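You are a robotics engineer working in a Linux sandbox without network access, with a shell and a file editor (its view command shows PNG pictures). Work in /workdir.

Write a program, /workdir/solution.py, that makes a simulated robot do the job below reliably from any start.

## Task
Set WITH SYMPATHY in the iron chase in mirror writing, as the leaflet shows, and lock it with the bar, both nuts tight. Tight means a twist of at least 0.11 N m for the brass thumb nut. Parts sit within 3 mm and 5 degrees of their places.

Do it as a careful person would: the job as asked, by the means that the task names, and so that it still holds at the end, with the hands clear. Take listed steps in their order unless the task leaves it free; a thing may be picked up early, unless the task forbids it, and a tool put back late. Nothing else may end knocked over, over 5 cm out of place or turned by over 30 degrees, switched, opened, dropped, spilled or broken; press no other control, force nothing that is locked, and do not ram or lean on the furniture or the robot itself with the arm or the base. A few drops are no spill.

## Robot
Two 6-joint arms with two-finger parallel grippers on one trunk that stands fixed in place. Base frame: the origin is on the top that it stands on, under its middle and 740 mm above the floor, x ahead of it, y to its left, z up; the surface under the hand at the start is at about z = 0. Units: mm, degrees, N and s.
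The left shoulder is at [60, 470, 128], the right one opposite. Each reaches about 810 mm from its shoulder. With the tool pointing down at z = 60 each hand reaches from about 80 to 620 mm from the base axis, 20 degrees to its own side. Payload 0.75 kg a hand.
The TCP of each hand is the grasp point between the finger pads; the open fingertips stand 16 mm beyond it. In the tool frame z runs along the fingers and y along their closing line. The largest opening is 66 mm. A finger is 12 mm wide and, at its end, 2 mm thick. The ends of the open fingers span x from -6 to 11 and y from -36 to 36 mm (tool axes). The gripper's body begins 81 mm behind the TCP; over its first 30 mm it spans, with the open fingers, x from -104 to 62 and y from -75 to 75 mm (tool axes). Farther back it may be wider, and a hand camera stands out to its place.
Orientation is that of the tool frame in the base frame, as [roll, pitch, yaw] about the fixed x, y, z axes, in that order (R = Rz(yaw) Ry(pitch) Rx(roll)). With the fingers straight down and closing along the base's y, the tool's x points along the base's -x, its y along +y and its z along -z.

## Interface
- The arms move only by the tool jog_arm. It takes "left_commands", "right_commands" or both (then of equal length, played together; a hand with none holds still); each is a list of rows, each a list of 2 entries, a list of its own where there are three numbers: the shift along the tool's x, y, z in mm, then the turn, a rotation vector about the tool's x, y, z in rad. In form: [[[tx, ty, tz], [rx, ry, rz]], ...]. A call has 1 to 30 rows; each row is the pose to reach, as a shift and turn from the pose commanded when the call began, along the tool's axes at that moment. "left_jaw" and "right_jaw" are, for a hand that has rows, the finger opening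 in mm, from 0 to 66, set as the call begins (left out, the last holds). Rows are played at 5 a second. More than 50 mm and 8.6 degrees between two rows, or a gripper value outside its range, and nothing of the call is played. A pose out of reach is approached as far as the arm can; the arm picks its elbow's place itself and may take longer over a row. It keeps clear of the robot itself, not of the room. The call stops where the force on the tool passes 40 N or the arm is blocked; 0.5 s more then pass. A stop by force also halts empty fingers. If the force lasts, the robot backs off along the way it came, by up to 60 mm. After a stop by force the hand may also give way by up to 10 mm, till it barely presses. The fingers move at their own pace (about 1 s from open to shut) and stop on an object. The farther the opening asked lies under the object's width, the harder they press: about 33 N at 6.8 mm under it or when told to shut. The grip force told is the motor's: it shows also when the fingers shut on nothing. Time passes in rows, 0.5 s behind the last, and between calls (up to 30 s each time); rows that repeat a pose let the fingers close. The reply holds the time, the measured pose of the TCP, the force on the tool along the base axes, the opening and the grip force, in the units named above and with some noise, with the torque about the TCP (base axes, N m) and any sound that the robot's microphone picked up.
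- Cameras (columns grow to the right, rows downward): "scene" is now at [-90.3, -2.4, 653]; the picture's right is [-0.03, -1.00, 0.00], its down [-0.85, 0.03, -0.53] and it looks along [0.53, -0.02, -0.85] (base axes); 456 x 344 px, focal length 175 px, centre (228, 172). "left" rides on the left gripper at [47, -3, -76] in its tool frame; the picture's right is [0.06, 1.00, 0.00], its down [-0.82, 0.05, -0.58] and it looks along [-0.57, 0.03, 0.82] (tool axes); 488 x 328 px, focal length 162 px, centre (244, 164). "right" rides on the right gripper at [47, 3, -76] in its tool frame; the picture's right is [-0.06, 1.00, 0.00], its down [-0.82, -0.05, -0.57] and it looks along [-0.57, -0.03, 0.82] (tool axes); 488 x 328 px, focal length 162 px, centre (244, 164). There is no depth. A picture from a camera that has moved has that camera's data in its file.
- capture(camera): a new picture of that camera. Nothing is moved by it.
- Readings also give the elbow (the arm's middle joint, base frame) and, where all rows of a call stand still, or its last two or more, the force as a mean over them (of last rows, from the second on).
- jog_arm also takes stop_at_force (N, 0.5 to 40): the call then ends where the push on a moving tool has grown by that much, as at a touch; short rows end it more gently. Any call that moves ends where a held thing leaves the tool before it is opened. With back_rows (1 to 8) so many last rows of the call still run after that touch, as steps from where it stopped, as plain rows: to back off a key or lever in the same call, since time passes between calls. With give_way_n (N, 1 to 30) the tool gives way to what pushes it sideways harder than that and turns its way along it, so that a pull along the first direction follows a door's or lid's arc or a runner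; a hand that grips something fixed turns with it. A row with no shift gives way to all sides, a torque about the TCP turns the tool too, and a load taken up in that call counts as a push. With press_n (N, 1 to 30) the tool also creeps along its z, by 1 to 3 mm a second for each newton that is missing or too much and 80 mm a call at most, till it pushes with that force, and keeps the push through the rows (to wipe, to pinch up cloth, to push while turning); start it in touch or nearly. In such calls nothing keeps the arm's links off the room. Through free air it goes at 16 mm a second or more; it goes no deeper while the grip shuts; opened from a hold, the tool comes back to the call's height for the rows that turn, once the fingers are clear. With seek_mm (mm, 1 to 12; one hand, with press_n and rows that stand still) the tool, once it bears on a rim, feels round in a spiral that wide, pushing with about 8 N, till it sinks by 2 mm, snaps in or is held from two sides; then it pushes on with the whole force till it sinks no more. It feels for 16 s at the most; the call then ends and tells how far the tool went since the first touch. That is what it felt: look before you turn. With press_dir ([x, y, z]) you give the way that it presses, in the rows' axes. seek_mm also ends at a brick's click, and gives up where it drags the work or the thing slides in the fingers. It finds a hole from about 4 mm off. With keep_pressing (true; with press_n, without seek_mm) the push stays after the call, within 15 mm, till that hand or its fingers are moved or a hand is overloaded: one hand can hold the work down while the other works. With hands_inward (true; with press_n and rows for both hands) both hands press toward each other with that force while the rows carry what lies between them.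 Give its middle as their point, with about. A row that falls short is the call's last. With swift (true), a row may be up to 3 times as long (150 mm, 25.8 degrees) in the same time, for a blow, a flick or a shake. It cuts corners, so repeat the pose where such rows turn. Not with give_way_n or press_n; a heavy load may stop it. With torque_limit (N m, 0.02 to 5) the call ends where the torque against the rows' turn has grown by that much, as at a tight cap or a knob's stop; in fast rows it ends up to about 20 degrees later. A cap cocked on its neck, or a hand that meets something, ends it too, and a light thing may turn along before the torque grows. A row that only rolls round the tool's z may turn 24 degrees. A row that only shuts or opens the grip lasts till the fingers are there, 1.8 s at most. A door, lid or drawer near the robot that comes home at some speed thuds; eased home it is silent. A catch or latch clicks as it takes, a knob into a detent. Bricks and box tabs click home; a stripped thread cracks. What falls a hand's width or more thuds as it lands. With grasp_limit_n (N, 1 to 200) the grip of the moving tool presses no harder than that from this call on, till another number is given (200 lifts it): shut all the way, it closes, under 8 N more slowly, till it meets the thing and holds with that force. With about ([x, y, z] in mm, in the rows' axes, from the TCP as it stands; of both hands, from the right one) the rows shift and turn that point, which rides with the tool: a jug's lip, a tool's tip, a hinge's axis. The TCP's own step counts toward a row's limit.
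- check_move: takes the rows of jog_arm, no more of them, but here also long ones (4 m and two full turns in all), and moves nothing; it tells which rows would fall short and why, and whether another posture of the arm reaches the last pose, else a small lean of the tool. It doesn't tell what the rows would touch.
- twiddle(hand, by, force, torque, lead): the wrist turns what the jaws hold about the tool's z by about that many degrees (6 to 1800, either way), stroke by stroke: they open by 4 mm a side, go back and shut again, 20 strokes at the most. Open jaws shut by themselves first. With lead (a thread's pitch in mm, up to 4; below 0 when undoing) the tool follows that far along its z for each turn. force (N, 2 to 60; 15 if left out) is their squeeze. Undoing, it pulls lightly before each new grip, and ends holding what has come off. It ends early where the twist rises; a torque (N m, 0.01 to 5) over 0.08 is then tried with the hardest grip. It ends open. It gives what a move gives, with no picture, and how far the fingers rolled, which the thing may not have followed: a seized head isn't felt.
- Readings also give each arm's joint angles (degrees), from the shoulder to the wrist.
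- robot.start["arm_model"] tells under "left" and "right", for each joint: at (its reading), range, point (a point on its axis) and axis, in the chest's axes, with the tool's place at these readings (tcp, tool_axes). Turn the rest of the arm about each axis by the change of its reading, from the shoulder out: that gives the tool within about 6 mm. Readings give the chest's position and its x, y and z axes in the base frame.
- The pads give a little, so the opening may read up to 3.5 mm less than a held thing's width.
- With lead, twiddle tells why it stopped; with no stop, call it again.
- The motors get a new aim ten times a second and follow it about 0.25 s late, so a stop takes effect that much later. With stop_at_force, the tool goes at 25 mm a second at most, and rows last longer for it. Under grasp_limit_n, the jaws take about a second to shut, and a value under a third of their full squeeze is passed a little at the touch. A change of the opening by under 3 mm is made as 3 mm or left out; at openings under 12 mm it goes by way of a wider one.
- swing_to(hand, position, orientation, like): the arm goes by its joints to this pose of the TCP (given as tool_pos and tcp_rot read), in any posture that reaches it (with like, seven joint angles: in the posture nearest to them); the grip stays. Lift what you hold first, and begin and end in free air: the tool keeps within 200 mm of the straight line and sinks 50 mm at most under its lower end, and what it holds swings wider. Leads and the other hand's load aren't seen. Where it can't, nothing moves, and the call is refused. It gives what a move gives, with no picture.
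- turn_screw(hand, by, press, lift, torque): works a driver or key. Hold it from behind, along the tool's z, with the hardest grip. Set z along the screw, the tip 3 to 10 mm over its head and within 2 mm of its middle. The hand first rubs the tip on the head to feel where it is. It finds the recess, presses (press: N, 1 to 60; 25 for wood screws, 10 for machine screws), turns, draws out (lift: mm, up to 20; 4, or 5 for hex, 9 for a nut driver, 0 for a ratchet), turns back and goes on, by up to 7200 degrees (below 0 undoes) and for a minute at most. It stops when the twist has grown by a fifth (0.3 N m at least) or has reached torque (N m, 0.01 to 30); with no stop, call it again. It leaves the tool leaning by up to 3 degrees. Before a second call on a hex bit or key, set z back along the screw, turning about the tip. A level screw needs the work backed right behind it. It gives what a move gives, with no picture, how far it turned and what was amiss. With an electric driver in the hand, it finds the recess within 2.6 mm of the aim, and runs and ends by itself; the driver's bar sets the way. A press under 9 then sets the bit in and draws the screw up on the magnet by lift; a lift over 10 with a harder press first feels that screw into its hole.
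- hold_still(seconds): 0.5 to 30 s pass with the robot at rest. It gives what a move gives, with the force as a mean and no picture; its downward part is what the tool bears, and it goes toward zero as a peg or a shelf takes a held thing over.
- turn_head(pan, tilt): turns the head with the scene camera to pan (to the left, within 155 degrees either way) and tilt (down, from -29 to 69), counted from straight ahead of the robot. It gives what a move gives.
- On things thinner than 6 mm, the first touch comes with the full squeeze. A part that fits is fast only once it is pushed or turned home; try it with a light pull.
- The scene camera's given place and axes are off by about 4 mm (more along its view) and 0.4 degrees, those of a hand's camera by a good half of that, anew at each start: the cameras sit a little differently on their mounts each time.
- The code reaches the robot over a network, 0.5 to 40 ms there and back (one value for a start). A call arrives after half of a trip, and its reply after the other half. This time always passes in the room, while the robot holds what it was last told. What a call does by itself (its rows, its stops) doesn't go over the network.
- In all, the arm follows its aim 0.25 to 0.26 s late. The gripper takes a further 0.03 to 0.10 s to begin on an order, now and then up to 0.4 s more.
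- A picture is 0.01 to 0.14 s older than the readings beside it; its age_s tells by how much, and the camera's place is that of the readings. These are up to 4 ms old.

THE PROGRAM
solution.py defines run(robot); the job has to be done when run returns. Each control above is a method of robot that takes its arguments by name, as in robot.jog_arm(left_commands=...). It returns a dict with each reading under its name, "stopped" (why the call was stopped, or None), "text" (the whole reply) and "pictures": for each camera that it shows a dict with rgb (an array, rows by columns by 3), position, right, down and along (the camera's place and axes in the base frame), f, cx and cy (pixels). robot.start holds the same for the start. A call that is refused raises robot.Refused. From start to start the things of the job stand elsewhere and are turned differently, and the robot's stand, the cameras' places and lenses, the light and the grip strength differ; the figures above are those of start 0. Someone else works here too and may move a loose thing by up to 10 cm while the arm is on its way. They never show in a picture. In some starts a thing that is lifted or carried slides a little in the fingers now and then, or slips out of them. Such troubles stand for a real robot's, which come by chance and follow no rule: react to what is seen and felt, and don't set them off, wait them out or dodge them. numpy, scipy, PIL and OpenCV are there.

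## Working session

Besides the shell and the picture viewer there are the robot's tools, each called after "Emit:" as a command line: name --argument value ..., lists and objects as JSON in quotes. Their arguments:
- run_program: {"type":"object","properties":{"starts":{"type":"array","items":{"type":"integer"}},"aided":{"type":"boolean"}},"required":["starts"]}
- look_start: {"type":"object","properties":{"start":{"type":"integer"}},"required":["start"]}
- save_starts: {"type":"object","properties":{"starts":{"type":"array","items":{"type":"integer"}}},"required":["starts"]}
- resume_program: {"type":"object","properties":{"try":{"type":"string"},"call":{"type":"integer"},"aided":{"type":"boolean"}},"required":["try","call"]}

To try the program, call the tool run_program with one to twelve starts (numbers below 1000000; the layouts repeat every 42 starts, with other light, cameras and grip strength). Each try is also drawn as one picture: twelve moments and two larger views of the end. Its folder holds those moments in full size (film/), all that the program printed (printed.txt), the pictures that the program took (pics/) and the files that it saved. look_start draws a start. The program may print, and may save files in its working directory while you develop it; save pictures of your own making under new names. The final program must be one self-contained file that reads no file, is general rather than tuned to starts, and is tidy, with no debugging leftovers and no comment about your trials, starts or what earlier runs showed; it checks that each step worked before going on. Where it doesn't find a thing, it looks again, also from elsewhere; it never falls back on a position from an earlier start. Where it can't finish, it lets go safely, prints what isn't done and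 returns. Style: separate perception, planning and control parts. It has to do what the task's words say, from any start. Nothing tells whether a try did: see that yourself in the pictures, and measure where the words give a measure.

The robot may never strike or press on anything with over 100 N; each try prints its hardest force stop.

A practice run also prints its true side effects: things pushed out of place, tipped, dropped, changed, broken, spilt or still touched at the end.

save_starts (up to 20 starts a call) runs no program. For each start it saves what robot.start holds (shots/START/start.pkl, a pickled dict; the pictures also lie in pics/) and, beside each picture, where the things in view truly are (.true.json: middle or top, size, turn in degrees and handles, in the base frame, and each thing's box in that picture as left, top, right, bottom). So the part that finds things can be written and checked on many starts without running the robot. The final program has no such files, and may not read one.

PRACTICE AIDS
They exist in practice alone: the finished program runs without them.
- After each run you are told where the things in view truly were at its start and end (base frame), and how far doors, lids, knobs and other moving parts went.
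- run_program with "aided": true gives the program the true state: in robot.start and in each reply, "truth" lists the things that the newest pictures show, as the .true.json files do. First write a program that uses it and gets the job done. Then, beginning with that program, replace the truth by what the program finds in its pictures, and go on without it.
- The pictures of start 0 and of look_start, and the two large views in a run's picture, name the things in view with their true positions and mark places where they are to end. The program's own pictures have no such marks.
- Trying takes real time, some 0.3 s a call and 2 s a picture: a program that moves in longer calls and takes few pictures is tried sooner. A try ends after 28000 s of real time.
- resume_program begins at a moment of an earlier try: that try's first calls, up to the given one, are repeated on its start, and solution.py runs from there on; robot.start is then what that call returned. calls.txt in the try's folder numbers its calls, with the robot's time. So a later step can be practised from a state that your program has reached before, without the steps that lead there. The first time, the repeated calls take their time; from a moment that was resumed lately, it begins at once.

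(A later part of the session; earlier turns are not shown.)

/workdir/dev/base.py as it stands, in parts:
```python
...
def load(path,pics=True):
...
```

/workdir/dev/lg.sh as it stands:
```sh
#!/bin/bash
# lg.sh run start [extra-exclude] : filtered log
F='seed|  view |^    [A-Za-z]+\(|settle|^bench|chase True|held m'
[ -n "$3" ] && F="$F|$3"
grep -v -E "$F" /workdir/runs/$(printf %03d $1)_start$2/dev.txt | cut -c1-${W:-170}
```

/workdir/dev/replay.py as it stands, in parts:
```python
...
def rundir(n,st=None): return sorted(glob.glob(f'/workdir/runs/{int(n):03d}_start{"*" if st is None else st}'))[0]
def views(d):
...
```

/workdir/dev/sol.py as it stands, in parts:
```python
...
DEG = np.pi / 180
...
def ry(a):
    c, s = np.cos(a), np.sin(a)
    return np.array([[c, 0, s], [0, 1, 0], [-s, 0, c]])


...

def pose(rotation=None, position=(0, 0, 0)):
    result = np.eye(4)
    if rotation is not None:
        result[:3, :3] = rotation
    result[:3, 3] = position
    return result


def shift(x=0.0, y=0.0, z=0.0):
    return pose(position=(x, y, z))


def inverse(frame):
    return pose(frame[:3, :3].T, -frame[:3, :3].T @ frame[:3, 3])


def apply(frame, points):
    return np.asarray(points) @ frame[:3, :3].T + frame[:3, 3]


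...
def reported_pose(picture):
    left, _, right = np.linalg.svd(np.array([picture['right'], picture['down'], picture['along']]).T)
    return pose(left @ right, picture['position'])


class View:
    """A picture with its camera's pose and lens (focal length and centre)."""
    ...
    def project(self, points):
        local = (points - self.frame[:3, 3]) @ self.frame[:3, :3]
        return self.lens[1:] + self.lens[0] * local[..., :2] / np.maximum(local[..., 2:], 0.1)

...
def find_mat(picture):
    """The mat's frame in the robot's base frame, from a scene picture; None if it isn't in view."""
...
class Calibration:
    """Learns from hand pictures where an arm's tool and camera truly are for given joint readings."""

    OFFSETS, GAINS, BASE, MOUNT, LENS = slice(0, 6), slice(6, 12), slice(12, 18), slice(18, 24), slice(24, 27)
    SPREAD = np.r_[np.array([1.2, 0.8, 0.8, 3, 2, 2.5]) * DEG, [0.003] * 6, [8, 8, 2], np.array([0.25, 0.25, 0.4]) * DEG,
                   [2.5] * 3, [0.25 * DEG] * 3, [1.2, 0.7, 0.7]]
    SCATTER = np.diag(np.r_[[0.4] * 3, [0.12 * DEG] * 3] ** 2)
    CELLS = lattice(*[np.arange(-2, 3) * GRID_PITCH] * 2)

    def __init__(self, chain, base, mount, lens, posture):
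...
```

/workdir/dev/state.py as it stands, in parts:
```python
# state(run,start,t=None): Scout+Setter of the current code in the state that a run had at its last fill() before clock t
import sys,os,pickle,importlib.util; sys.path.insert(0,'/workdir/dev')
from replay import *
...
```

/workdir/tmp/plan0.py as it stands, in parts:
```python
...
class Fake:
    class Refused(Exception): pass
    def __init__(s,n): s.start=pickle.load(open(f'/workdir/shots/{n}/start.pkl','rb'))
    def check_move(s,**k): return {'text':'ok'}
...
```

```bash
cd /workdir; W=150 dev/lg.sh 36 182 'view|bring|held|chase|at  |shut|^    at|read|pick|down|push' | cut -c1-150 | head -112 | tail -92; python3 dev/replay.py 36 182 886 905 1.3; grep -rl leaflet shots/14 | head; grep -o '[^{]*leaflet[^}]*}' -r shots/14/pics/*scene.true.json | head -3
```

```text
move 3 T(-71.8,267.1,22.5) y71 t0 m0.83 g129 v6F left cost 0.3 open 44 tilt 0 roll 0 direct
search T [-71.79 267.13  22.5 ]
trouble the T was not where it had been seen
TROUBLE the T was not where it had been seen
move 3 T(-74.5,178.3,22.5) y68 t0 m0.76 g87 v4F left cost 0.3 open 44 tilt 0 roll 0 direct
    rest T(-4.5,8.8,28.8) y-90 t0 m0.73 g24 v1F [-0.52 -0.21 -0.   -0.01 -0.    0.47]
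HOME 3 T [-0.18  0.38 -0.   -0.01 -0.    0.47] t 229.1 cpu 15
move 4 H(-12.1,236.2,22.5) y7 t0 m0.77 g115 v5F left cost 0.2 open 44 tilt 0 roll 0 direct
    rest H(-4.7,29.8,28.8) y-89 t0 m0.81 g36 v1F [-0.59  0.03 -0.   -0.   -0.    0.77]
HOME 4 H [-0.51  0.86 -0.   -0.   -0.    0.78] t 259.8 cpu 16
move 5 butterfly(-158.2,-177.8,18.3) y-163 t15 m0.77 g171 v7 right cost 5.9 open 44 tilt 8 roll 0 [ -46.  -225.    22.5]
    rest butterfly(-46.7,-223.5,22.5) y-150 t0 m0.92 g48 v1F [-0.74  1.54  0.   -0.   -0.    0.14]
move 5 butterfly(-46.7,-223.5,22.5) y-150 t0 m0.92 g48 v1F right cost 3.3 open 44 tilt 20 roll 0 direct
    rest butterfly(-5.4,62.4,28.8) y-90 t0 m0.88 g46 v1F [-1.11  0.18 -0.    0.   -0.   -0.21]
HOME 5 butterfly [-0.64 -0.11 -0.    0.   -0.   -0.21] t 317.1 cpu 17
move 6 strip(59.9,342.8,17.4) y175 t0 m0.80 g119 v5F left cost 0.3 open 28 tilt 0 roll 0 direct
    rest strip(-42.9,1.8,23.7) y-0 t0 m0.82 g24 v1F [-0.69  1.88 -0.   -0.    0.   -0.32]
    rest strip(-43.4,1.2,23.7) y-0 t0 m0.84 g40 v1F [-0.55 -0.6  -0.    0.   -0.   -0.  ]
    prop 57 11
    rest strip(-26.8,0.9,23.7) y-0 t0 m0.66 g23 v1F [-0.36  0.69 -0.   -0.   -0.   -0.13]
HOME 6 strip [-0.31  0.67 -0.   -0.   -0.   -0.14] t 358.2 cpu 18
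move 7 S(-124.6,212.1,22.5) y-76 t0 m0.76 g100 v4F left cost 1.3 open 44 tilt 10 roll 0 direct
    rest S(-48.6,-77.0,28.8) y-90 t0 m0.77 g27 v1F [-0.68 -0.1   0.    0.    0.    0.2 ]
HOME 7 S [ 0.02 -0.25  0.    0.    0.    0.13] t 383.3 cpu 18
move 8 Y(84.8,-286.0,22.5) y137 t0 m0.85 g182 v7F right cost 0.4 open 44 tilt 0 roll 0 direct
    rest Y(-48.8,-56.1,28.8) y-90 t0 m0.79 g35 v1F [-0.84  0.26  0.   -0.   -0.   -0.2 ]
HOME 8 Y [-0.13  1.19  0.   -0.   -0.   -0.2 ] t 412.4 cpu 19
move 9 M(91.7,194.1,22.5) y-125 t0 m0.75 g239 v7F left cost 0.6 open 44 tilt 0 roll 0 direct
    rest M(-48.7,-34.0,28.8) y-90 t0 m0.70 g34 v1F [-0.56 -0.1   0.   -0.   -0.    0.21]
HOME 9 M [-0.23 -0.34  0.   -0.   -0.    0.21] t 446.9 cpu 19
move 10 P(-62.0,-348.0,22.5) y-10 t0 m0.77 g179 v7F right cost 0.9 open 44 tilt 10 roll 0 direct
    rest P(-48.9,-6.1,28.8) y-88 t0 m0.66 g22 v1F [-0.48  0.69  0.   -0.   -0.    2.2 ]
HOME 10 P [-0.42  4.18  0.   -0.   -0.    2.2 ] t 474.9 cpu 20
move 11 A(-99.8,416.8,17.1) y-159 t27 m0.77 g174 v7 left cost 3.5 open 44 tilt 33 roll 0 direct
    rest A(-48.9,11.1,28.8) y-90 t0 m0.78 g31 v1F [-1.04 -0.27 -0.   -0.    0.   -0.19]
HOME 11 A [-0.27  0.36 -0.   -0.    0.   -0.19] t 501.1 cpu 20
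study T(173.0,-278.3,9.4) y171 t90 m0.82 g163 v8F?
   -> T(173.1,-278.3,9.4) y-12 t90 m0.79 g190 v8F? T(173.1,-278.3,9.4) y168 t90 m0.79 g190 v8F?
TROUBLE no way was found to grip a part
study T(173.1,-278.3,9.4) y-12 t90 m0.79 g190 v8F?
   -> T(173.1,-278.4,9.4) y-24 t90 m0.80 g226 v8F? T(173.1,-278.4,9.4) y156 t90 m0.80 g226 v8F?
TROUBLE no way was found to grip a part
study T(173.1,-278.4,9.4) y156 t90 m0.80 g226 v8F?
   -> T(173.2,-278.3,9.4) y162 t90 m0.83 g238 v8F? T(173.2,-278.3,9.4) y-18 t90 m0.83 g237 v8F?
TROUBLE no way was found to grip a part
study T(173.2,-278.3,9.4) y162 t90 m0.83 g238 v8F?
   -> T(173.2,-278.4,9.4) y158 t90 m0.85 g248 v8F? T(173.2,-278.4,9.4) y158 t90 m0.85 g249 v8F?
TROUBLE no way was found to grip a part
study T(173.2,-278.4,9.4) y158 t90 m0.85 g249 v8F?
   -> T(173.3,-278.3,9.4) y169 t90 m0.85 g242 v8F? T(173.3,-278.3,9.4) y-11 t90 m0.85 g242 v8F?
TROUBLE no way was found to grip a part
study T(173.3,-278.3,9.4) y-11 t90 m0.85 g242 v8F?
   -> T(173.3,-278.3,9.4) y-4 t90 m0.83 g241 v8F? T(173.3,-278.3,9.4) y175 t90 m0.83 g241 v8F?
TROUBLE no way was found to grip a part
study T(173.3,-278.3,9.4) y-4 t90 m0.83 g241 v8F?
   -> T(173.3,-278.3,9.4) y170 t90 m0.84 g243 v8F? T(173.3,-278.3,9.4) y170 t90 m0.84 g243 v8F?
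TROUBLE no way was found to grip a part
    home 0 butterfly(-4.8,-63.5,28.8) y-90 t0 m0.82 g89 v3F? l1.00 [-0.5   0.23 -0.  ] [-0.29  0.36  0.  ]
    home 1 W(-4.7,-27.3,28.8) y-90 t0 m0.71 g69 v3F? l1.31 [-0.31 -0.25 -0.  ] [-0.31 -0.24  0.  ]
    home 2 I(-4.6,-6.8,28.8) y-90 t0 m0.66 g27 v3F? l1.27 [-0.26 -0.22 -0.  ] [-0.22 -0.12  0.  ]
    home 3 T(-3.8,10.9,28.9) y-90 t11 m0.63 g47 v3? l1.11 [-0.62 -0.   -3.01] [1.69 4.25 3.15]
    home 4 H(-4.7,29.3,28.8) y-90 t0 m0.68 g67 v3F? l1.15 [-0.34 -0.05 -0.  ] [-0.26  0.07  0.  ]
    home 5 butterfly(-4.9,62.5,28.8) y-90 t0 m0.86 g117 v3F? l0.98 [-0.57 -0.12 -0.  ] [-0.54 -0.1   0.  ]
    home 7 S(-48.6,-77.6,28.8) y-91 t0 m0.69 g64 v3F? l1.21 [-0.41 -0.8  -0.  ] [-0.05 -0.21  0.  ]
    home 8 Y(-48.6,-58.2,28.8) y-90 t0 m0.69 g63 v3F? l1.11 [-0.2  -0.64 -0.  ] [-0.19 -0.62  0.  ]
    home 9 M(-48.6,-33.9,28.8) y-90 t0 m0.71 g99 v3F? l1.28 [-0.19 -0.41 -0.  ] [-0.17 -0.39  0.  ]
    home 10 P(-48.6,-10.8,28.8) y-90 t0 m0.60 g47 v3F? l1.29 [-0.21 -0.73 -0.  ] [-0.16 -0.64  0.  ]
    home 11 A(-48.7,11.2,28.8) y-90 t0 m0.78 g80 v3F? l1.15 [-0.35  0.01 -0.  ] [-0.32  0.04  0.  ]
    home 3 T(-3.8,10.9,28.9) y-90 t11 m0.65 g71 v4? l1.10 [-0.55 -0.04 -2.88] [1.58 4.34 3.16]
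mend [3]
study T(-4.5,9.1,28.8) y-90 t0 m0.73 g24 v1F
   -> T(-4.5,9.0,28.8) y-91 t0 m0.50 g30 v4F? T(-5.9,9.5,28.3) y-88 t4 m0.50 g30 v4?
HOME 3 T [-1.53  0.73 -0.5   3.81 -0.3   2.05] t 585.5 cpu 31
HOME 4 H [-0.3   0.01 -0.    0.   -0.   -0.22] t 585.5 cpu 31
HOME 5 butterfly [-0.55 -0.11 -0.    0.   -0.   -0.03] t 585.5 cpu 31
    rest strip(-21.5,-1.5,24.0) y1 t7 m0.72 g8 v1 [ 5.21 -2.35  0.31  2.77 -6.28  1.41]
move 6 P(-48.6,-10.9,28.8) y-90 t0 m0.66 g22 v1F left cost 3.7 open 44 tilt 0 roll 0 [-46.  200.   22.5]
    rest P(-45.2,199.0,22.5) y-150 t0 m0.72 g30 v1F [ 0.76 -0.97  0.   -0.   -0.    0.39]
move 6 S(-48.6,-77.6,28.8) y-91 t0 m0.77 g27 v1F right cost 2.7 open 36 tilt 10 roll 0 [ -46.  -200.    22.5]
    rest S(-47.5,-198.6,22.5) y-30 t0 m0.80 g39 v1F [-1.52  1.39  0.   -0.    0.    0.08]
move 6 Y(-48.6,-58.3,28.8) y-90 t0 m0.79 g35 v1F right cost 3.2 open 36 tilt 0 roll 0 [  46.  -250.    22.5]
    rest Y(44.6,-249.9,22.5) y-60 t0 m0.83 g38 v1F [-1.36  0.06  0.   -0.   -0.    0.21]
move 6 A(-48.7,11.1,28.8) y-90 t0 m0.78 g31 v1F left cost 1.1 open 37 tilt 0 roll 0 [ 46.  250.   22.5]
search A [-48.73  11.11  28.8 ]
     stances -17 -21 18 17 18 18 13 17 10 15
study strip(-26.7,-0.8,23.7) y0 t0 m0.48 g18 v3F?
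     stances 19 8 -34 -49 -34 -44 -90 -49 -43 -88
   -> strip(-26.7,-0.8,23.7) y0 t0 m0.65 g44 v6F strip(-26.8,-0.7,23.7) y0 t0 m0.46 g19 v6F?
study A(-48.4,11.0,32.6) y-95 t27 m0.46 g17 v3?
   -> A(-48.9,10.9,33.0) y-94 t23 m0.39 g-3 v6? A(-51.7,11.8,28.8) y-89 t0 m0.73 g175 v6F
trouble the A was not where it had been seen
TROUBLE the A was not where it had been seen
[(890.0, 'rest', 746), (891.2, 'rest', 748), (895.7, 'rest', 750), (897.5, 'rest', 752), (898.7, 'rest', 754), (902.7, 'rest', 756)]
```

View /workdir/tmp/o.png

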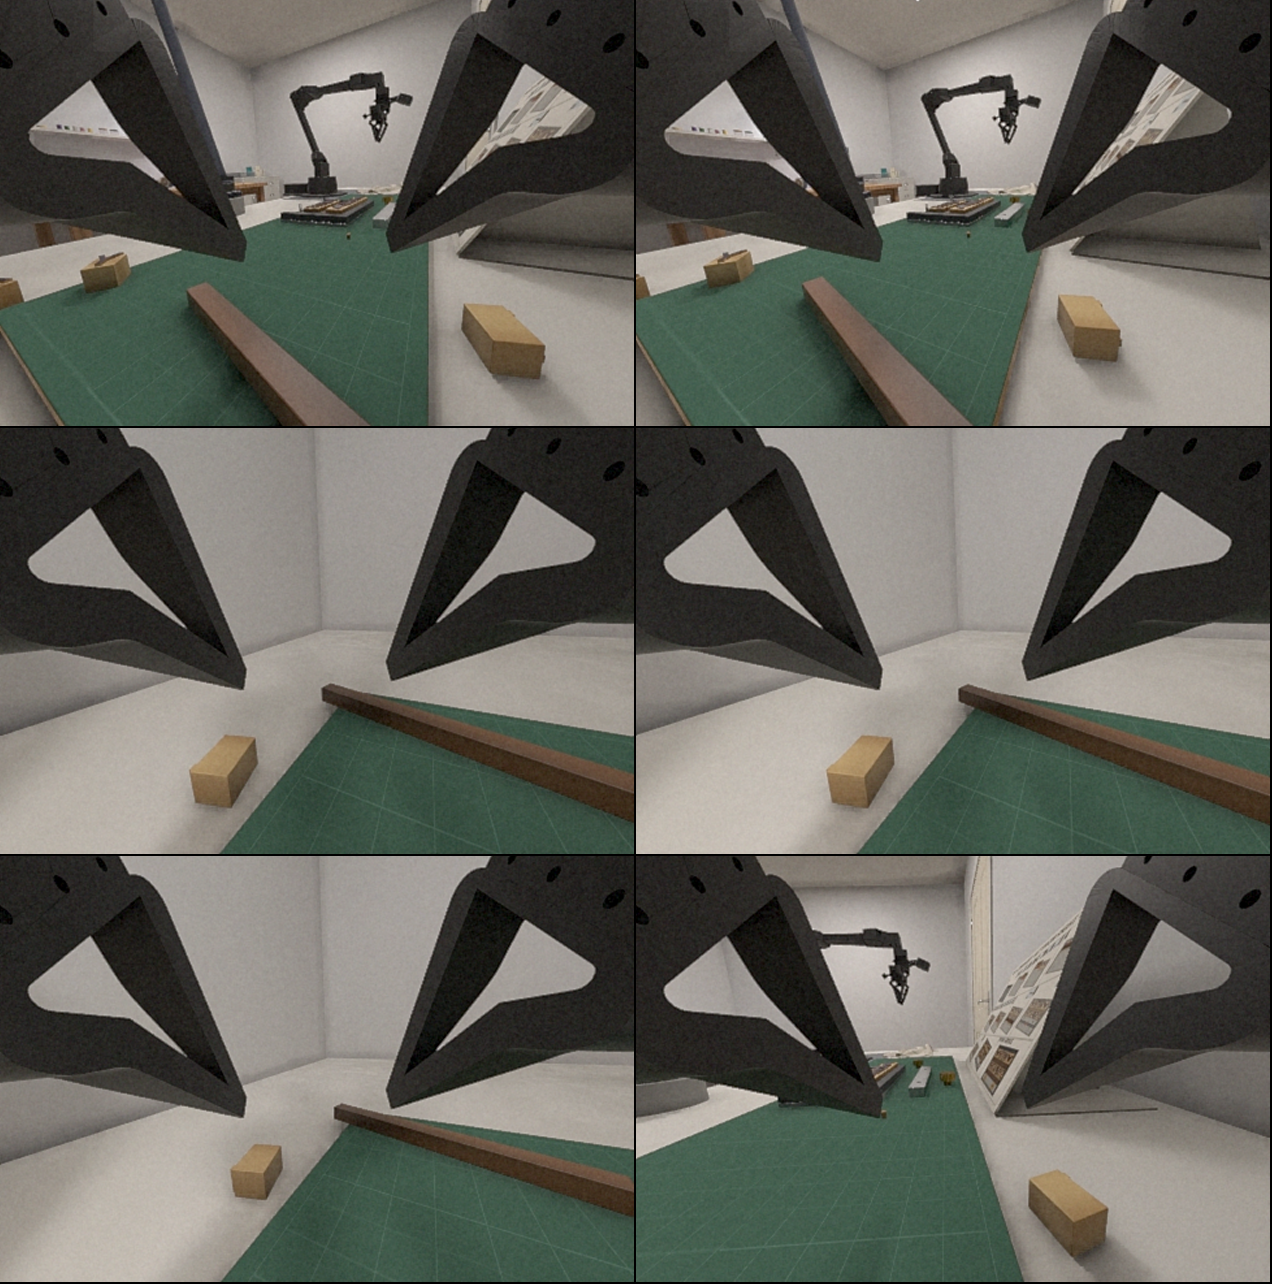

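```bash
cd /workdir; cat > tmp/e10.py <<'E'
import sys,pickle; sys.path.insert(0,'/workdir/dev')
from state import *
rows=[]
for n in range(42):
    st=pickle.load(open(f'shots/{n}/start.pkl','rb')); p=st['pictures']['scene']
    M=sol.find_mat(p)
    y,x=np.meshgrid(np.arange(350,-350,-1.5),np.arange(215,140,-1.5))
    P=apply(M,np.c_[x.ravel(),y.ravel(),0*x.ravel()])-p['position']
    z=P@p['along']; u=P@p['right']/z*p['f']+p['cx']-.5; v=P@p['down']/z*p['f']+p['cy']-.5
    im=cv2.remap(np.ascontiguousarray(p['rgb']),np.float32(u).reshape(x.shape),np.float32(v).reshape(x.shape),cv2.INTER_CUBIC)
    for yy in(-280,-210,200,210): im[-8:,int((350-yy)/1.5)]=(255,0,0)
    im[int((215-160)/1.5),::6]=(0,0,255)
    cv2.putText(im,f'{n} {M[1,3]:.0f}',(2,12),0,.4,(255,0,0)); im[0]=0
    rows.append(im)
cv2.imwrite('tmp/o.png',np.hstack([np.vstack(rows[i:i+14]) for i in(0,14,28)])[...,::-1])
E
python3 tmp/e10.py
```

```text
(no output)
```

View /workdir/tmp/o.png

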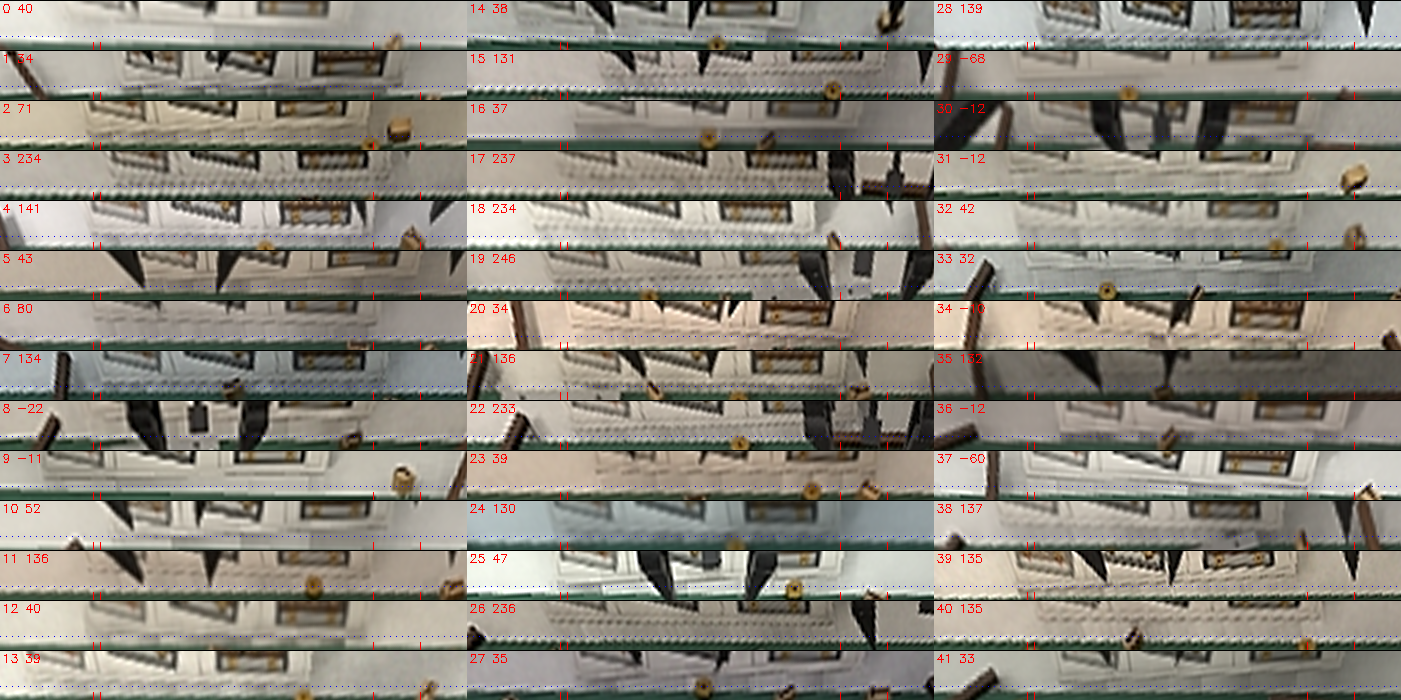

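```bash
cd /workdir; sed -n 1,140p src/30*
```

```text
# ======================================================================================================
# Perception: cameras and the mat
# ======================================================================================================

def reported_pose(picture):
    left, _, right = np.linalg.svd(np.array([picture['right'], picture['down'], picture['along']]).T)
    return pose(left @ right, picture['position'])


class View:
    """A picture with its camera's pose and lens (focal length and centre)."""

    def __init__(self, rgb, frame, lens):
        self.rgb, self.frame, self.lens = rgb, frame, np.array(lens, float)
        smooth = cv2.GaussianBlur(rgb.astype(np.float32), (0, 0), 1.0) + 4
        red, green, blue = np.moveaxis(smooth, -1, 0)
        self.green = (green > 1.25 * red) & (green > 1.02 * blue) & (green > 25)
        self.pale = (smooth.min(-1) > 0.72 * smooth.max(-1)) & (green > 85)

    def rays(self, pixels):
        flat = (pixels - self.lens[1:]) / self.lens[0]
        return np.concatenate([flat, np.ones(flat.shape[:-1] + (1,))], -1)

    def on_level(self, pixels, height):
        rays = self.rays(pixels) @ self.frame[:3, :3].T
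        reach = (height - self.frame[2, 3]) / np.minimum(rays[..., 2], -1e-3)
        return self.frame[:3, 3] + rays * reach[..., None]

    def project(self, points):
        local = (points - self.frame[:3, 3]) @ self.frame[:3, :3]
        return self.lens[1:] + self.lens[0] * local[..., :2] / np.maximum(local[..., 2:], 0.1)

    def colour_cast(self):
        """The gains of red, green and blue that give the mat its true colour; None without enough mat."""
        mat = self.rgb[::3, ::3][self.green[::3, ::3]] + 2.0
        return np.exp([-0.42, 0, -0.21]) / np.median(mat / mat[:, 1:2], axis=0) if len(mat) > 800 else None

    def classify(self, balance, mount, opening):
        """Gives each pixel a colour class and a tone; it is hidden where the fingers are."""
        self.balance = balance
        smooth = (cv2.GaussianBlur(self.rgb.astype(np.float32), (0, 0), 0.8) + 2) * np.float32(balance)
        red, yellow = np.log(smooth[..., 0] / smooth[..., 1]), np.log(smooth[..., 1] / smooth[..., 2])
        warm = red + 0.12 * np.maximum(yellow, 0) > 0.1
        labels = np.where(red < -0.2, MAT, PLAIN).astype(np.uint8)
        corners = self.frame[:3, :3].T @ (np.c_[rectangle(*MAT_HALF - 3), [MAT_TOP] * 4] - self.frame[:3, 3]).T
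        rays = self.rays(lattice(np.arange(0.0, labels.shape[1], 4), np.arange(0.0, labels.shape[0], 4)) + 2)
        over_mat = (rays @ np.cross(corners.T, np.roll(corners.T, -1, axis=0)).T > 0).all(1)
        over_mat = cv2.resize(np.uint8(over_mat).reshape(-1, labels.shape[0] // 4).T, labels.shape[::-1])
        labels[(labels == PLAIN) & (over_mat > 0)] = STEEL
        labels[warm] = WOOD
        labels[ndimage.binary_fill_holes(warm) & ~warm & (red > -0.1) & (cv2.blur(np.float32(warm), (21, 21)) > 0.4)] = WOOD
        labels[(red > -0.15) & (yellow > np.interp(smooth[..., 1], (160, 215, 240), (0.68, 0.55, 0.17)))] = BRASS
        for side in (-1, 1):
            outline = np.int32(self.project(apply(self.frame @ inverse(mount), (FINGER + (0, opening / 2, 0)) * (1, side, 1))))
            cv2.fillPoly(labels, [outline], HIDDEN)
            cv2.polylines(labels, [outline], True, HIDDEN, 5)
        labels[:2] = labels[-2:] = labels[:, :2] = labels[:, -2:] = HIDDEN
        shine = np.log(smooth[..., 1] / np.median(np.r_[smooth[labels == MAT][::9, 1], 80]))
        self.labels, self.tones = labels, np.float16(np.clip(np.where(labels == STEEL, shine / 0.5, yellow / 0.42), 0, 1))
        self.scenery = self.green = self.pale = None

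    def outline(self, part):
        """The pixels within the outline of a part's corners."""
        hull = cv2.convexHull(np.int32(np.clip(self.project(part.corners), -2e3, 2e3)))
        return cv2.fillConvexPoly(np.zeros(self.labels.shape, np.uint8), hull, 1) > 0

    def labels_at(self, points, image=None):
        columns, rows = np.clip(self.project(points), 0, np.array(self.labels.shape[::-1]) - 1).astype(int).T
        return (self.labels if image is None else image)[rows, columns]


def mat_misfit(view, mats, stride):
    """For each mat pose (x, y, yaw): how many pixels are green beside that mat or pale upon it."""
    rows, columns = np.mgrid[0:view.green.shape[0]:stride, 0:view.green.shape[1]:stride].reshape(2, -1)
    points = view.on_level(np.c_[columns, rows] + 0.5, MAT_TOP)
    near = np.linalg.norm(points - view.frame[:3, 3], axis=1) < 2.8 * view.frame[2, 3]
    green, pale = points[near & view.green[rows, columns]], points[near & view.pale[rows, columns]]

    def beyond(some, mat):
        return (np.abs((some[:, :2] - mat[:2]) @ rz(mat[2])[:2, :2]) - MAT_HALF).max(1, initial=-1e3)

    return np.array([(beyond(green, mat) > 1).sum() + (beyond(pale, mat) < -1).sum() for mat in mats])


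def find_mat(picture):
    """The mat's frame in the robot's base frame, from a scene picture; None if it isn't in view."""
    view = View(picture['rgb'], reported_pose(picture), (picture['f'], picture['cx'], picture['cy']))
    solid = cv2.morphologyEx(view.green.astype(np.uint8), cv2.MORPH_OPEN, np.ones((3, 3), np.uint8))
    labels, count = ndimage.label(ndimage.binary_dilation(solid, iterations=4))
    if count == 0:
        return None
    rows, columns = np.nonzero(solid * (labels == np.bincount(labels[solid > 0]).argmax()))
    if len(rows) < 2500:
        return None
    points = view.on_level(np.c_[columns, rows] + 0.5, MAT_TOP)[:, :2]
    corners = cv2.boxPoints(cv2.minAreaRect(points.astype(np.float32)))
    across = min(corners[1] - corners[0], corners[2] - corners[1], key=np.linalg.norm)
    mat = np.r_[corners.mean(0), np.arctan(across[1] / across[0])]
    for step in (32, 16, 8, 4, 2, 2, 1):
        choices = mat + lattice(*[(0, -1, 1)] * 3) * [step / 2, step, step / 800]
        mat = choices[mat_misfit(view, choices, 1).argmin()]
    return pose(rz(mat[2]), (mat[0], mat[1], 0))


class GridFit:
    """Finds a hand camera's pose from the lines printed on the mat."""

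    def __init__(self, view):
        self.view = view
        grey = view.rgb.astype(np.float32) @ np.float32([0.3, 0.5, 0.2])
        grey = np.log(cv2.GaussianBlur(grey, (0, 0), 1.1) + 4)
        gx, gy = cv2.Sobel(grey, -1, 1, 0) / 8, cv2.Sobel(grey, -1, 0, 1) / 8
        xx, yy, xy = (cv2.Sobel(grey, -1, *order) / 4 for order in ((2, 0), (0, 2), (1, 1)))
        ridge = np.maximum(np.hypot((xx - yy) / 2, xy) - (xx + yy) / 2, 0)
        angle = np.arctan2(cv2.GaussianBlur(-xy * ridge, (0, 0), 2),
                           cv2.GaussianBlur((yy - xx) / 2 * ridge, (0, 0), 2)) / 2
        nx, ny = np.cos(angle), np.sin(angle)
        crest = -(xx * nx * nx + 2 * xy * nx * ny + yy * ny * ny)
        offset = (gx * nx + gy * ny) / np.maximum(crest, 1e-6)
        inner = cv2.erode(view.green.astype(np.uint8), np.ones((9, 9), np.uint8))
        crest = (crest * inner * (np.abs(offset) < 0.6))[2:-2, 2:-2]
        rows, columns = np.nonzero(crest > 0.004)
        order = np.argsort(-crest[rows, columns])[:2000]
        self.weight = np.minimum(crest[rows, columns][order] / 0.03, 1)
        at = (rows[order] + 2, columns[order] + 2)
        self.pixels = np.c_[at[1] + offset[at] * nx[at], at[0] + offset[at] * ny[at]] + 0.5
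        self.tangents = np.c_[ny[at], -nx[at]]

    def _marks(self):
        """Each mark's ray, the axis that its line crosses, its place on that axis and its weight."""
        view = self.view
        points = view.on_level(self.pixels, MAT_TOP)
        along = np.abs(unit(view.on_level(self.pixels + self.tangents, MAT_TOP) - points))
        axis = (along[:, 0] > along[:, 1]).astype(int)
        near = np.linalg.norm(points - view.frame[:3, 3], axis=1) < 3.2 * (view.frame[2, 3] - MAT_TOP)
        weight = self.weight * near * (along.max(1) > 0.93)
        return view.rays(self.pixels), axis, points[np.arange(len(axis)), axis], weight
```

```bash
cd /workdir; cat > tmp/e11.py <<'E'
import sys,pickle; sys.path.insert(0,'/workdir/dev')
from state import *
from scipy.optimize import minimize
def rect(v,x0,ln,yaw,step=3):
    y,h=np.meshgrid(np.arange(400,-400,-step),np.arange(330,-20,-step))
    P=np.c_[x0+h.ravel()*np.sin(ln*DEG)-y.ravel()*np.sin(yaw*DEG),y.ravel(),h.ravel()*np.cos(ln*DEG)]
    q=np.float32(v.project(P)).reshape(*y.shape,2)-.5
    zz=((P-v.frame[:3,3])@v.frame[:3,2]).reshape(y.shape)
    im=cv2.remap(v.rgb,q[...,0],q[...,1],cv2.INTER_LINEAR).astype('f4')
    ok=(zz>10)&(q[...,0]>1)&(q[...,0]<486)&(q[...,1]>1)&(q[...,1]<326)&(im.max(-1)>45)
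    return im,ok
ims=[]
for s in (182,181,171,169):
    V=[v for v in views(rundir(36,s)) if v.clock<100]
    def cost(p):
        R=[rect(v,*p,5) for v in V]; G=[]
        for im,ok in R:
            g=np.log(im.mean(-1)+5); g=cv2.GaussianBlur(g,None,1)-cv2.GaussianBlur(g,None,4); G.append(np.clip(g,-.2,.2)*cv2.erode(np.uint8(ok),np.ones((7,7))))
        G=np.array(G)[:,10:-6,40:-40]; return -((G.sum(0)**2).sum()-(G**2).sum())
    best=min((cost(p),p) for p in [(x,l,y) for x in(165,175,185) for l in(20,25,30) for y in(-3,0,3)])
    r=minimize(cost,best[1],method='Nelder-Mead',options=dict(xatol=.3,fatol=1,initial_simplex=np.array(best[1])+np.vstack([np.zeros(3),np.diag([4,2,1.5])])))
    print(s,len(V),r.x,r.fun)
    R=[rect(v,*r.x,1.5) for v in V]
    st=np.array([np.where(ok[...,None],im,np.nan) for im,ok in R]); ims.append(np.uint8(np.nan_to_num(np.nanmedian(st,0))))
cv2.imwrite('tmp/o.png',np.vstack([np.hstack(ims[:2]),np.hstack(ims[2:])])[...,::-1])
E
time python3 tmp/e11.py 2>/dev/null
```

```text
182 31 [133.99  40.93  -0.2 ] -1155.4400634765625
181 35 [135.53  49.52  -1.03] -1560.9779052734375
171 29 [48.13 86.51 -7.19] -1628.031982421875
169 33 [135.73  32.6   -0.77] -978.7662353515625
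real	0m41.166s
user	0m42.086s
sys	0m0.783s
```

View /workdir/tmp/o.png

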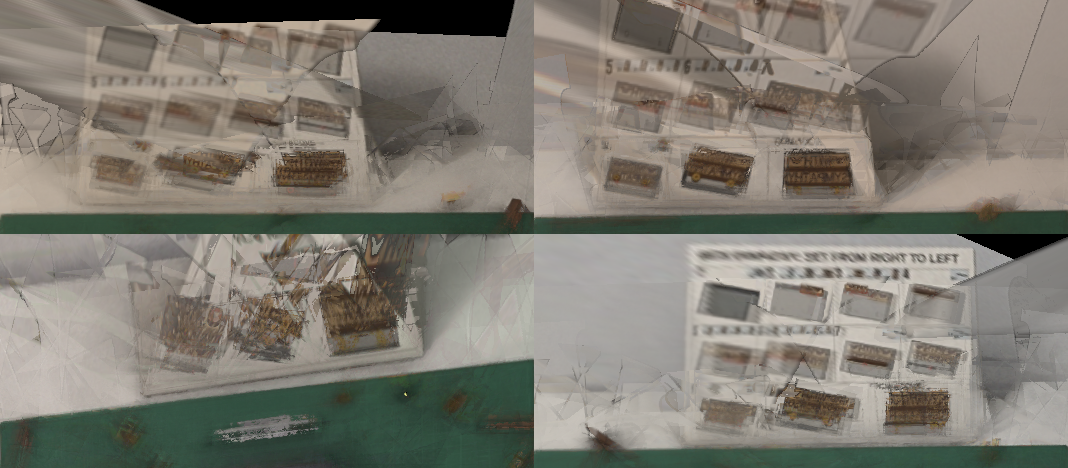

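```bash
cd /workdir; cat > tmp/e10.py <<'E'
import sys,pickle; sys.path.insert(0,'/workdir/dev')
from state import *
rows=[]
for n in (0,2,3,5,9,13,14,17,19,22,26,30,31,35,37,41):
    st=pickle.load(open(f'shots/{n}/start.pkl','rb')); p=st['pictures']['scene']
    M=sol.find_mat(p)
    y,h=np.meshgrid(np.arange(400,-400,-2.5),np.arange(340,-20,-2.5)); ln=27*DEG
    P=apply(M,np.c_[175+h.ravel()*np.sin(ln),y.ravel(),h.ravel()*np.cos(ln)])-p['position']
    z=P@p['along']; u=P@p['right']/z*p['f']+p['cx']-.5; v=P@p['down']/z*p['f']+p['cy']-.5
    im=cv2.remap(np.ascontiguousarray(p['rgb']),np.float32(u).reshape(y.shape),np.float32(v).reshape(y.shape),cv2.INTER_CUBIC)
    for yy in(-210,210): im[::4,int((400-yy)/2.5)]=(255,0,0)
    for hh in(0,297): im[int((340-hh)/2.5),::4]=(255,0,0)
    cv2.putText(im,f'{n} {M[1,3]:.0f}',(2,12),0,.4,(255,0,0)); im[0]=0
    rows.append(im)
cv2.imwrite('tmp/o.png',np.hstack([np.vstack(rows[i:i+4]) for i in(0,4,8,12)])[...,::-1])
E
python3 tmp/e10.py
```

```text
(no output)
```

View /workdir/tmp/o.png

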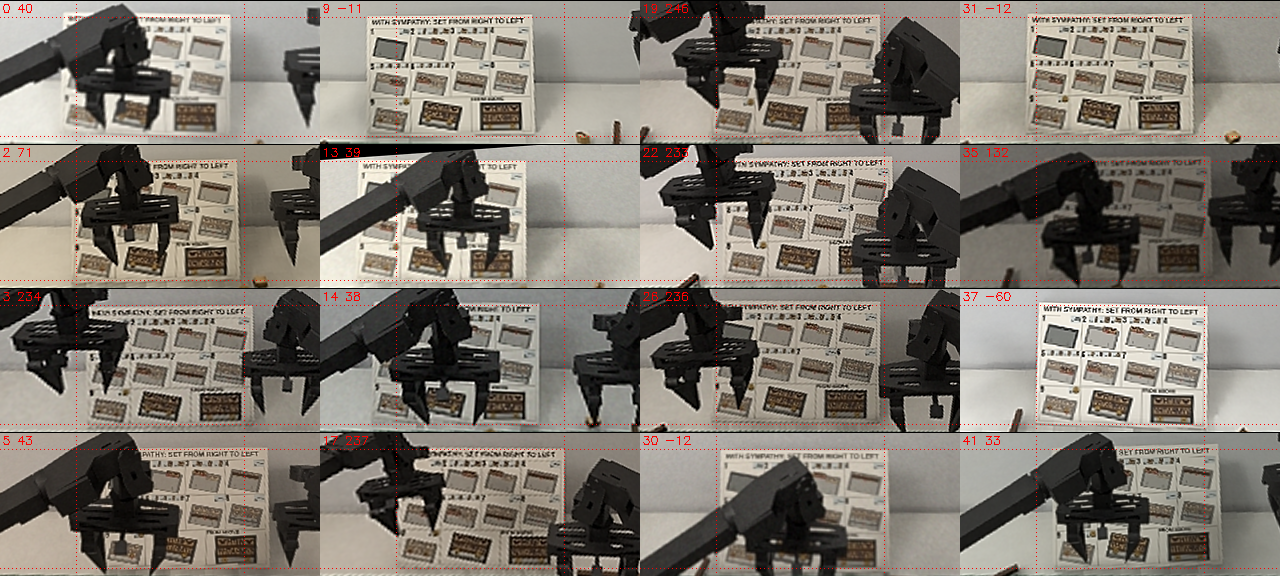

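```bash
cd /workdir; grep -n "LEAFLET\|MAT_SOLID" src/*; cat > tmp/e12.py <<'E'
import sys,pickle; sys.path.insert(0,'/workdir/dev')
from state import *
from scipy import ndimage
lattice=sol.lattice
PLANE=shift(175)@pose(ry(27*DEG))
def find_leaflet(view):
    across, up = np.arange(-440.0, 441, 4), np.arange(15.0, 290, 4)
    pixels = np.float32(view.project(apply(PLANE, lattice([0], across, up)))).reshape(len(across), -1, 2) - 0.5
    grey = np.log(cv2.remap(view.rgb.max(-1), pixels, None, cv2.INTER_LINEAR) + 4.0)
    hidden = ndimage.binary_dilation(ndimage.binary_opening(grey < np.percentile(grey, 85) - 0.8, iterations=2), iterations=4)
    contrast = np.abs(grey - ndimage.gaussian_filter1d(grey, 2.5, axis=0))
    printed = ndimage.maximum_filter(contrast, 7) > 0.06
    scores = np.convolve(((printed - 0.4) * ~hidden).sum(1), np.ones(105), 'same')
    middles = across[scores > scores.max() - 60]
    return middles.min(),middles.max(),np.dstack([grey/5.6,printed*~hidden*.5+grey/11.2,grey/5.6+.2*hidden])
rows=[]
for n in range(60):
    st=pickle.load(open(f'shots/{n}/start.pkl','rb')); p=st['pictures']['scene']
    M=sol.find_mat(p); v=View(p['rgb'],inverse(M)@sol.reported_pose(p),(p['f'],p['cx'],p['cy']))
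    a,b,g=find_leaflet(v)
    y,h=np.meshgrid(np.arange(440,-441,-4),np.arange(300,-20,-4))
    q=np.float32(v.project(apply(PLANE,np.c_[0*y.ravel(),y.ravel(),h.ravel()]))).reshape(*y.shape,2)-.5
    im=cv2.remap(np.ascontiguousarray(p['rgb']),q,None,cv2.INTER_CUBIC)
    for yy in(a-210,b+210): im[:,int(np.clip((440-yy)/4,0,220))]=(255,0,0)
    cv2.putText(im,f'{n} {b-a:.0f}',(2,12),0,.4,(255,0,0)); im[0]=0
    rows.append(im)
cv2.imwrite('tmp/o.png',np.hstack([np.vstack(rows[i:i+10]) for i in range(0,60,10)])[...,::-1])
E
python3 tmp/e12.py
```

```text
src/20_shapes.py:225:MAT_SOLID = (shift(z=MAT_TOP / 2), np.r_[MAT_HALF + 1, MAT_TOP / 2])
src/20_shapes.py:226:LEAFLET_SOLID = (shift(160, -40) @ pose(ry(14 * DEG)) @ shift(60, 0, 130), np.array([60, 240, 150]))
src/40_parts.py:282:        return [MAT_SOLID] + [solid for part in near for solid in part.solids()]
src/40_parts.py:298:        hits = ray_hits(eye, rays, [MAT_SOLID] + [solid for part in self.forme for solid in part.solids()])
src/40_parts.py:446:        cells[(np.abs(apply(inverse(LEAFLET_SOLID[0]), places + 12 * UP)) < LEAFLET_SOLID[1]).all(1)] = 0
src/60_plan.py:94:        self.fixtures = [MAT_SOLID, LEAFLET_SOLID, (base @ shift(z=300), np.array([50, 50, 300]))]
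```

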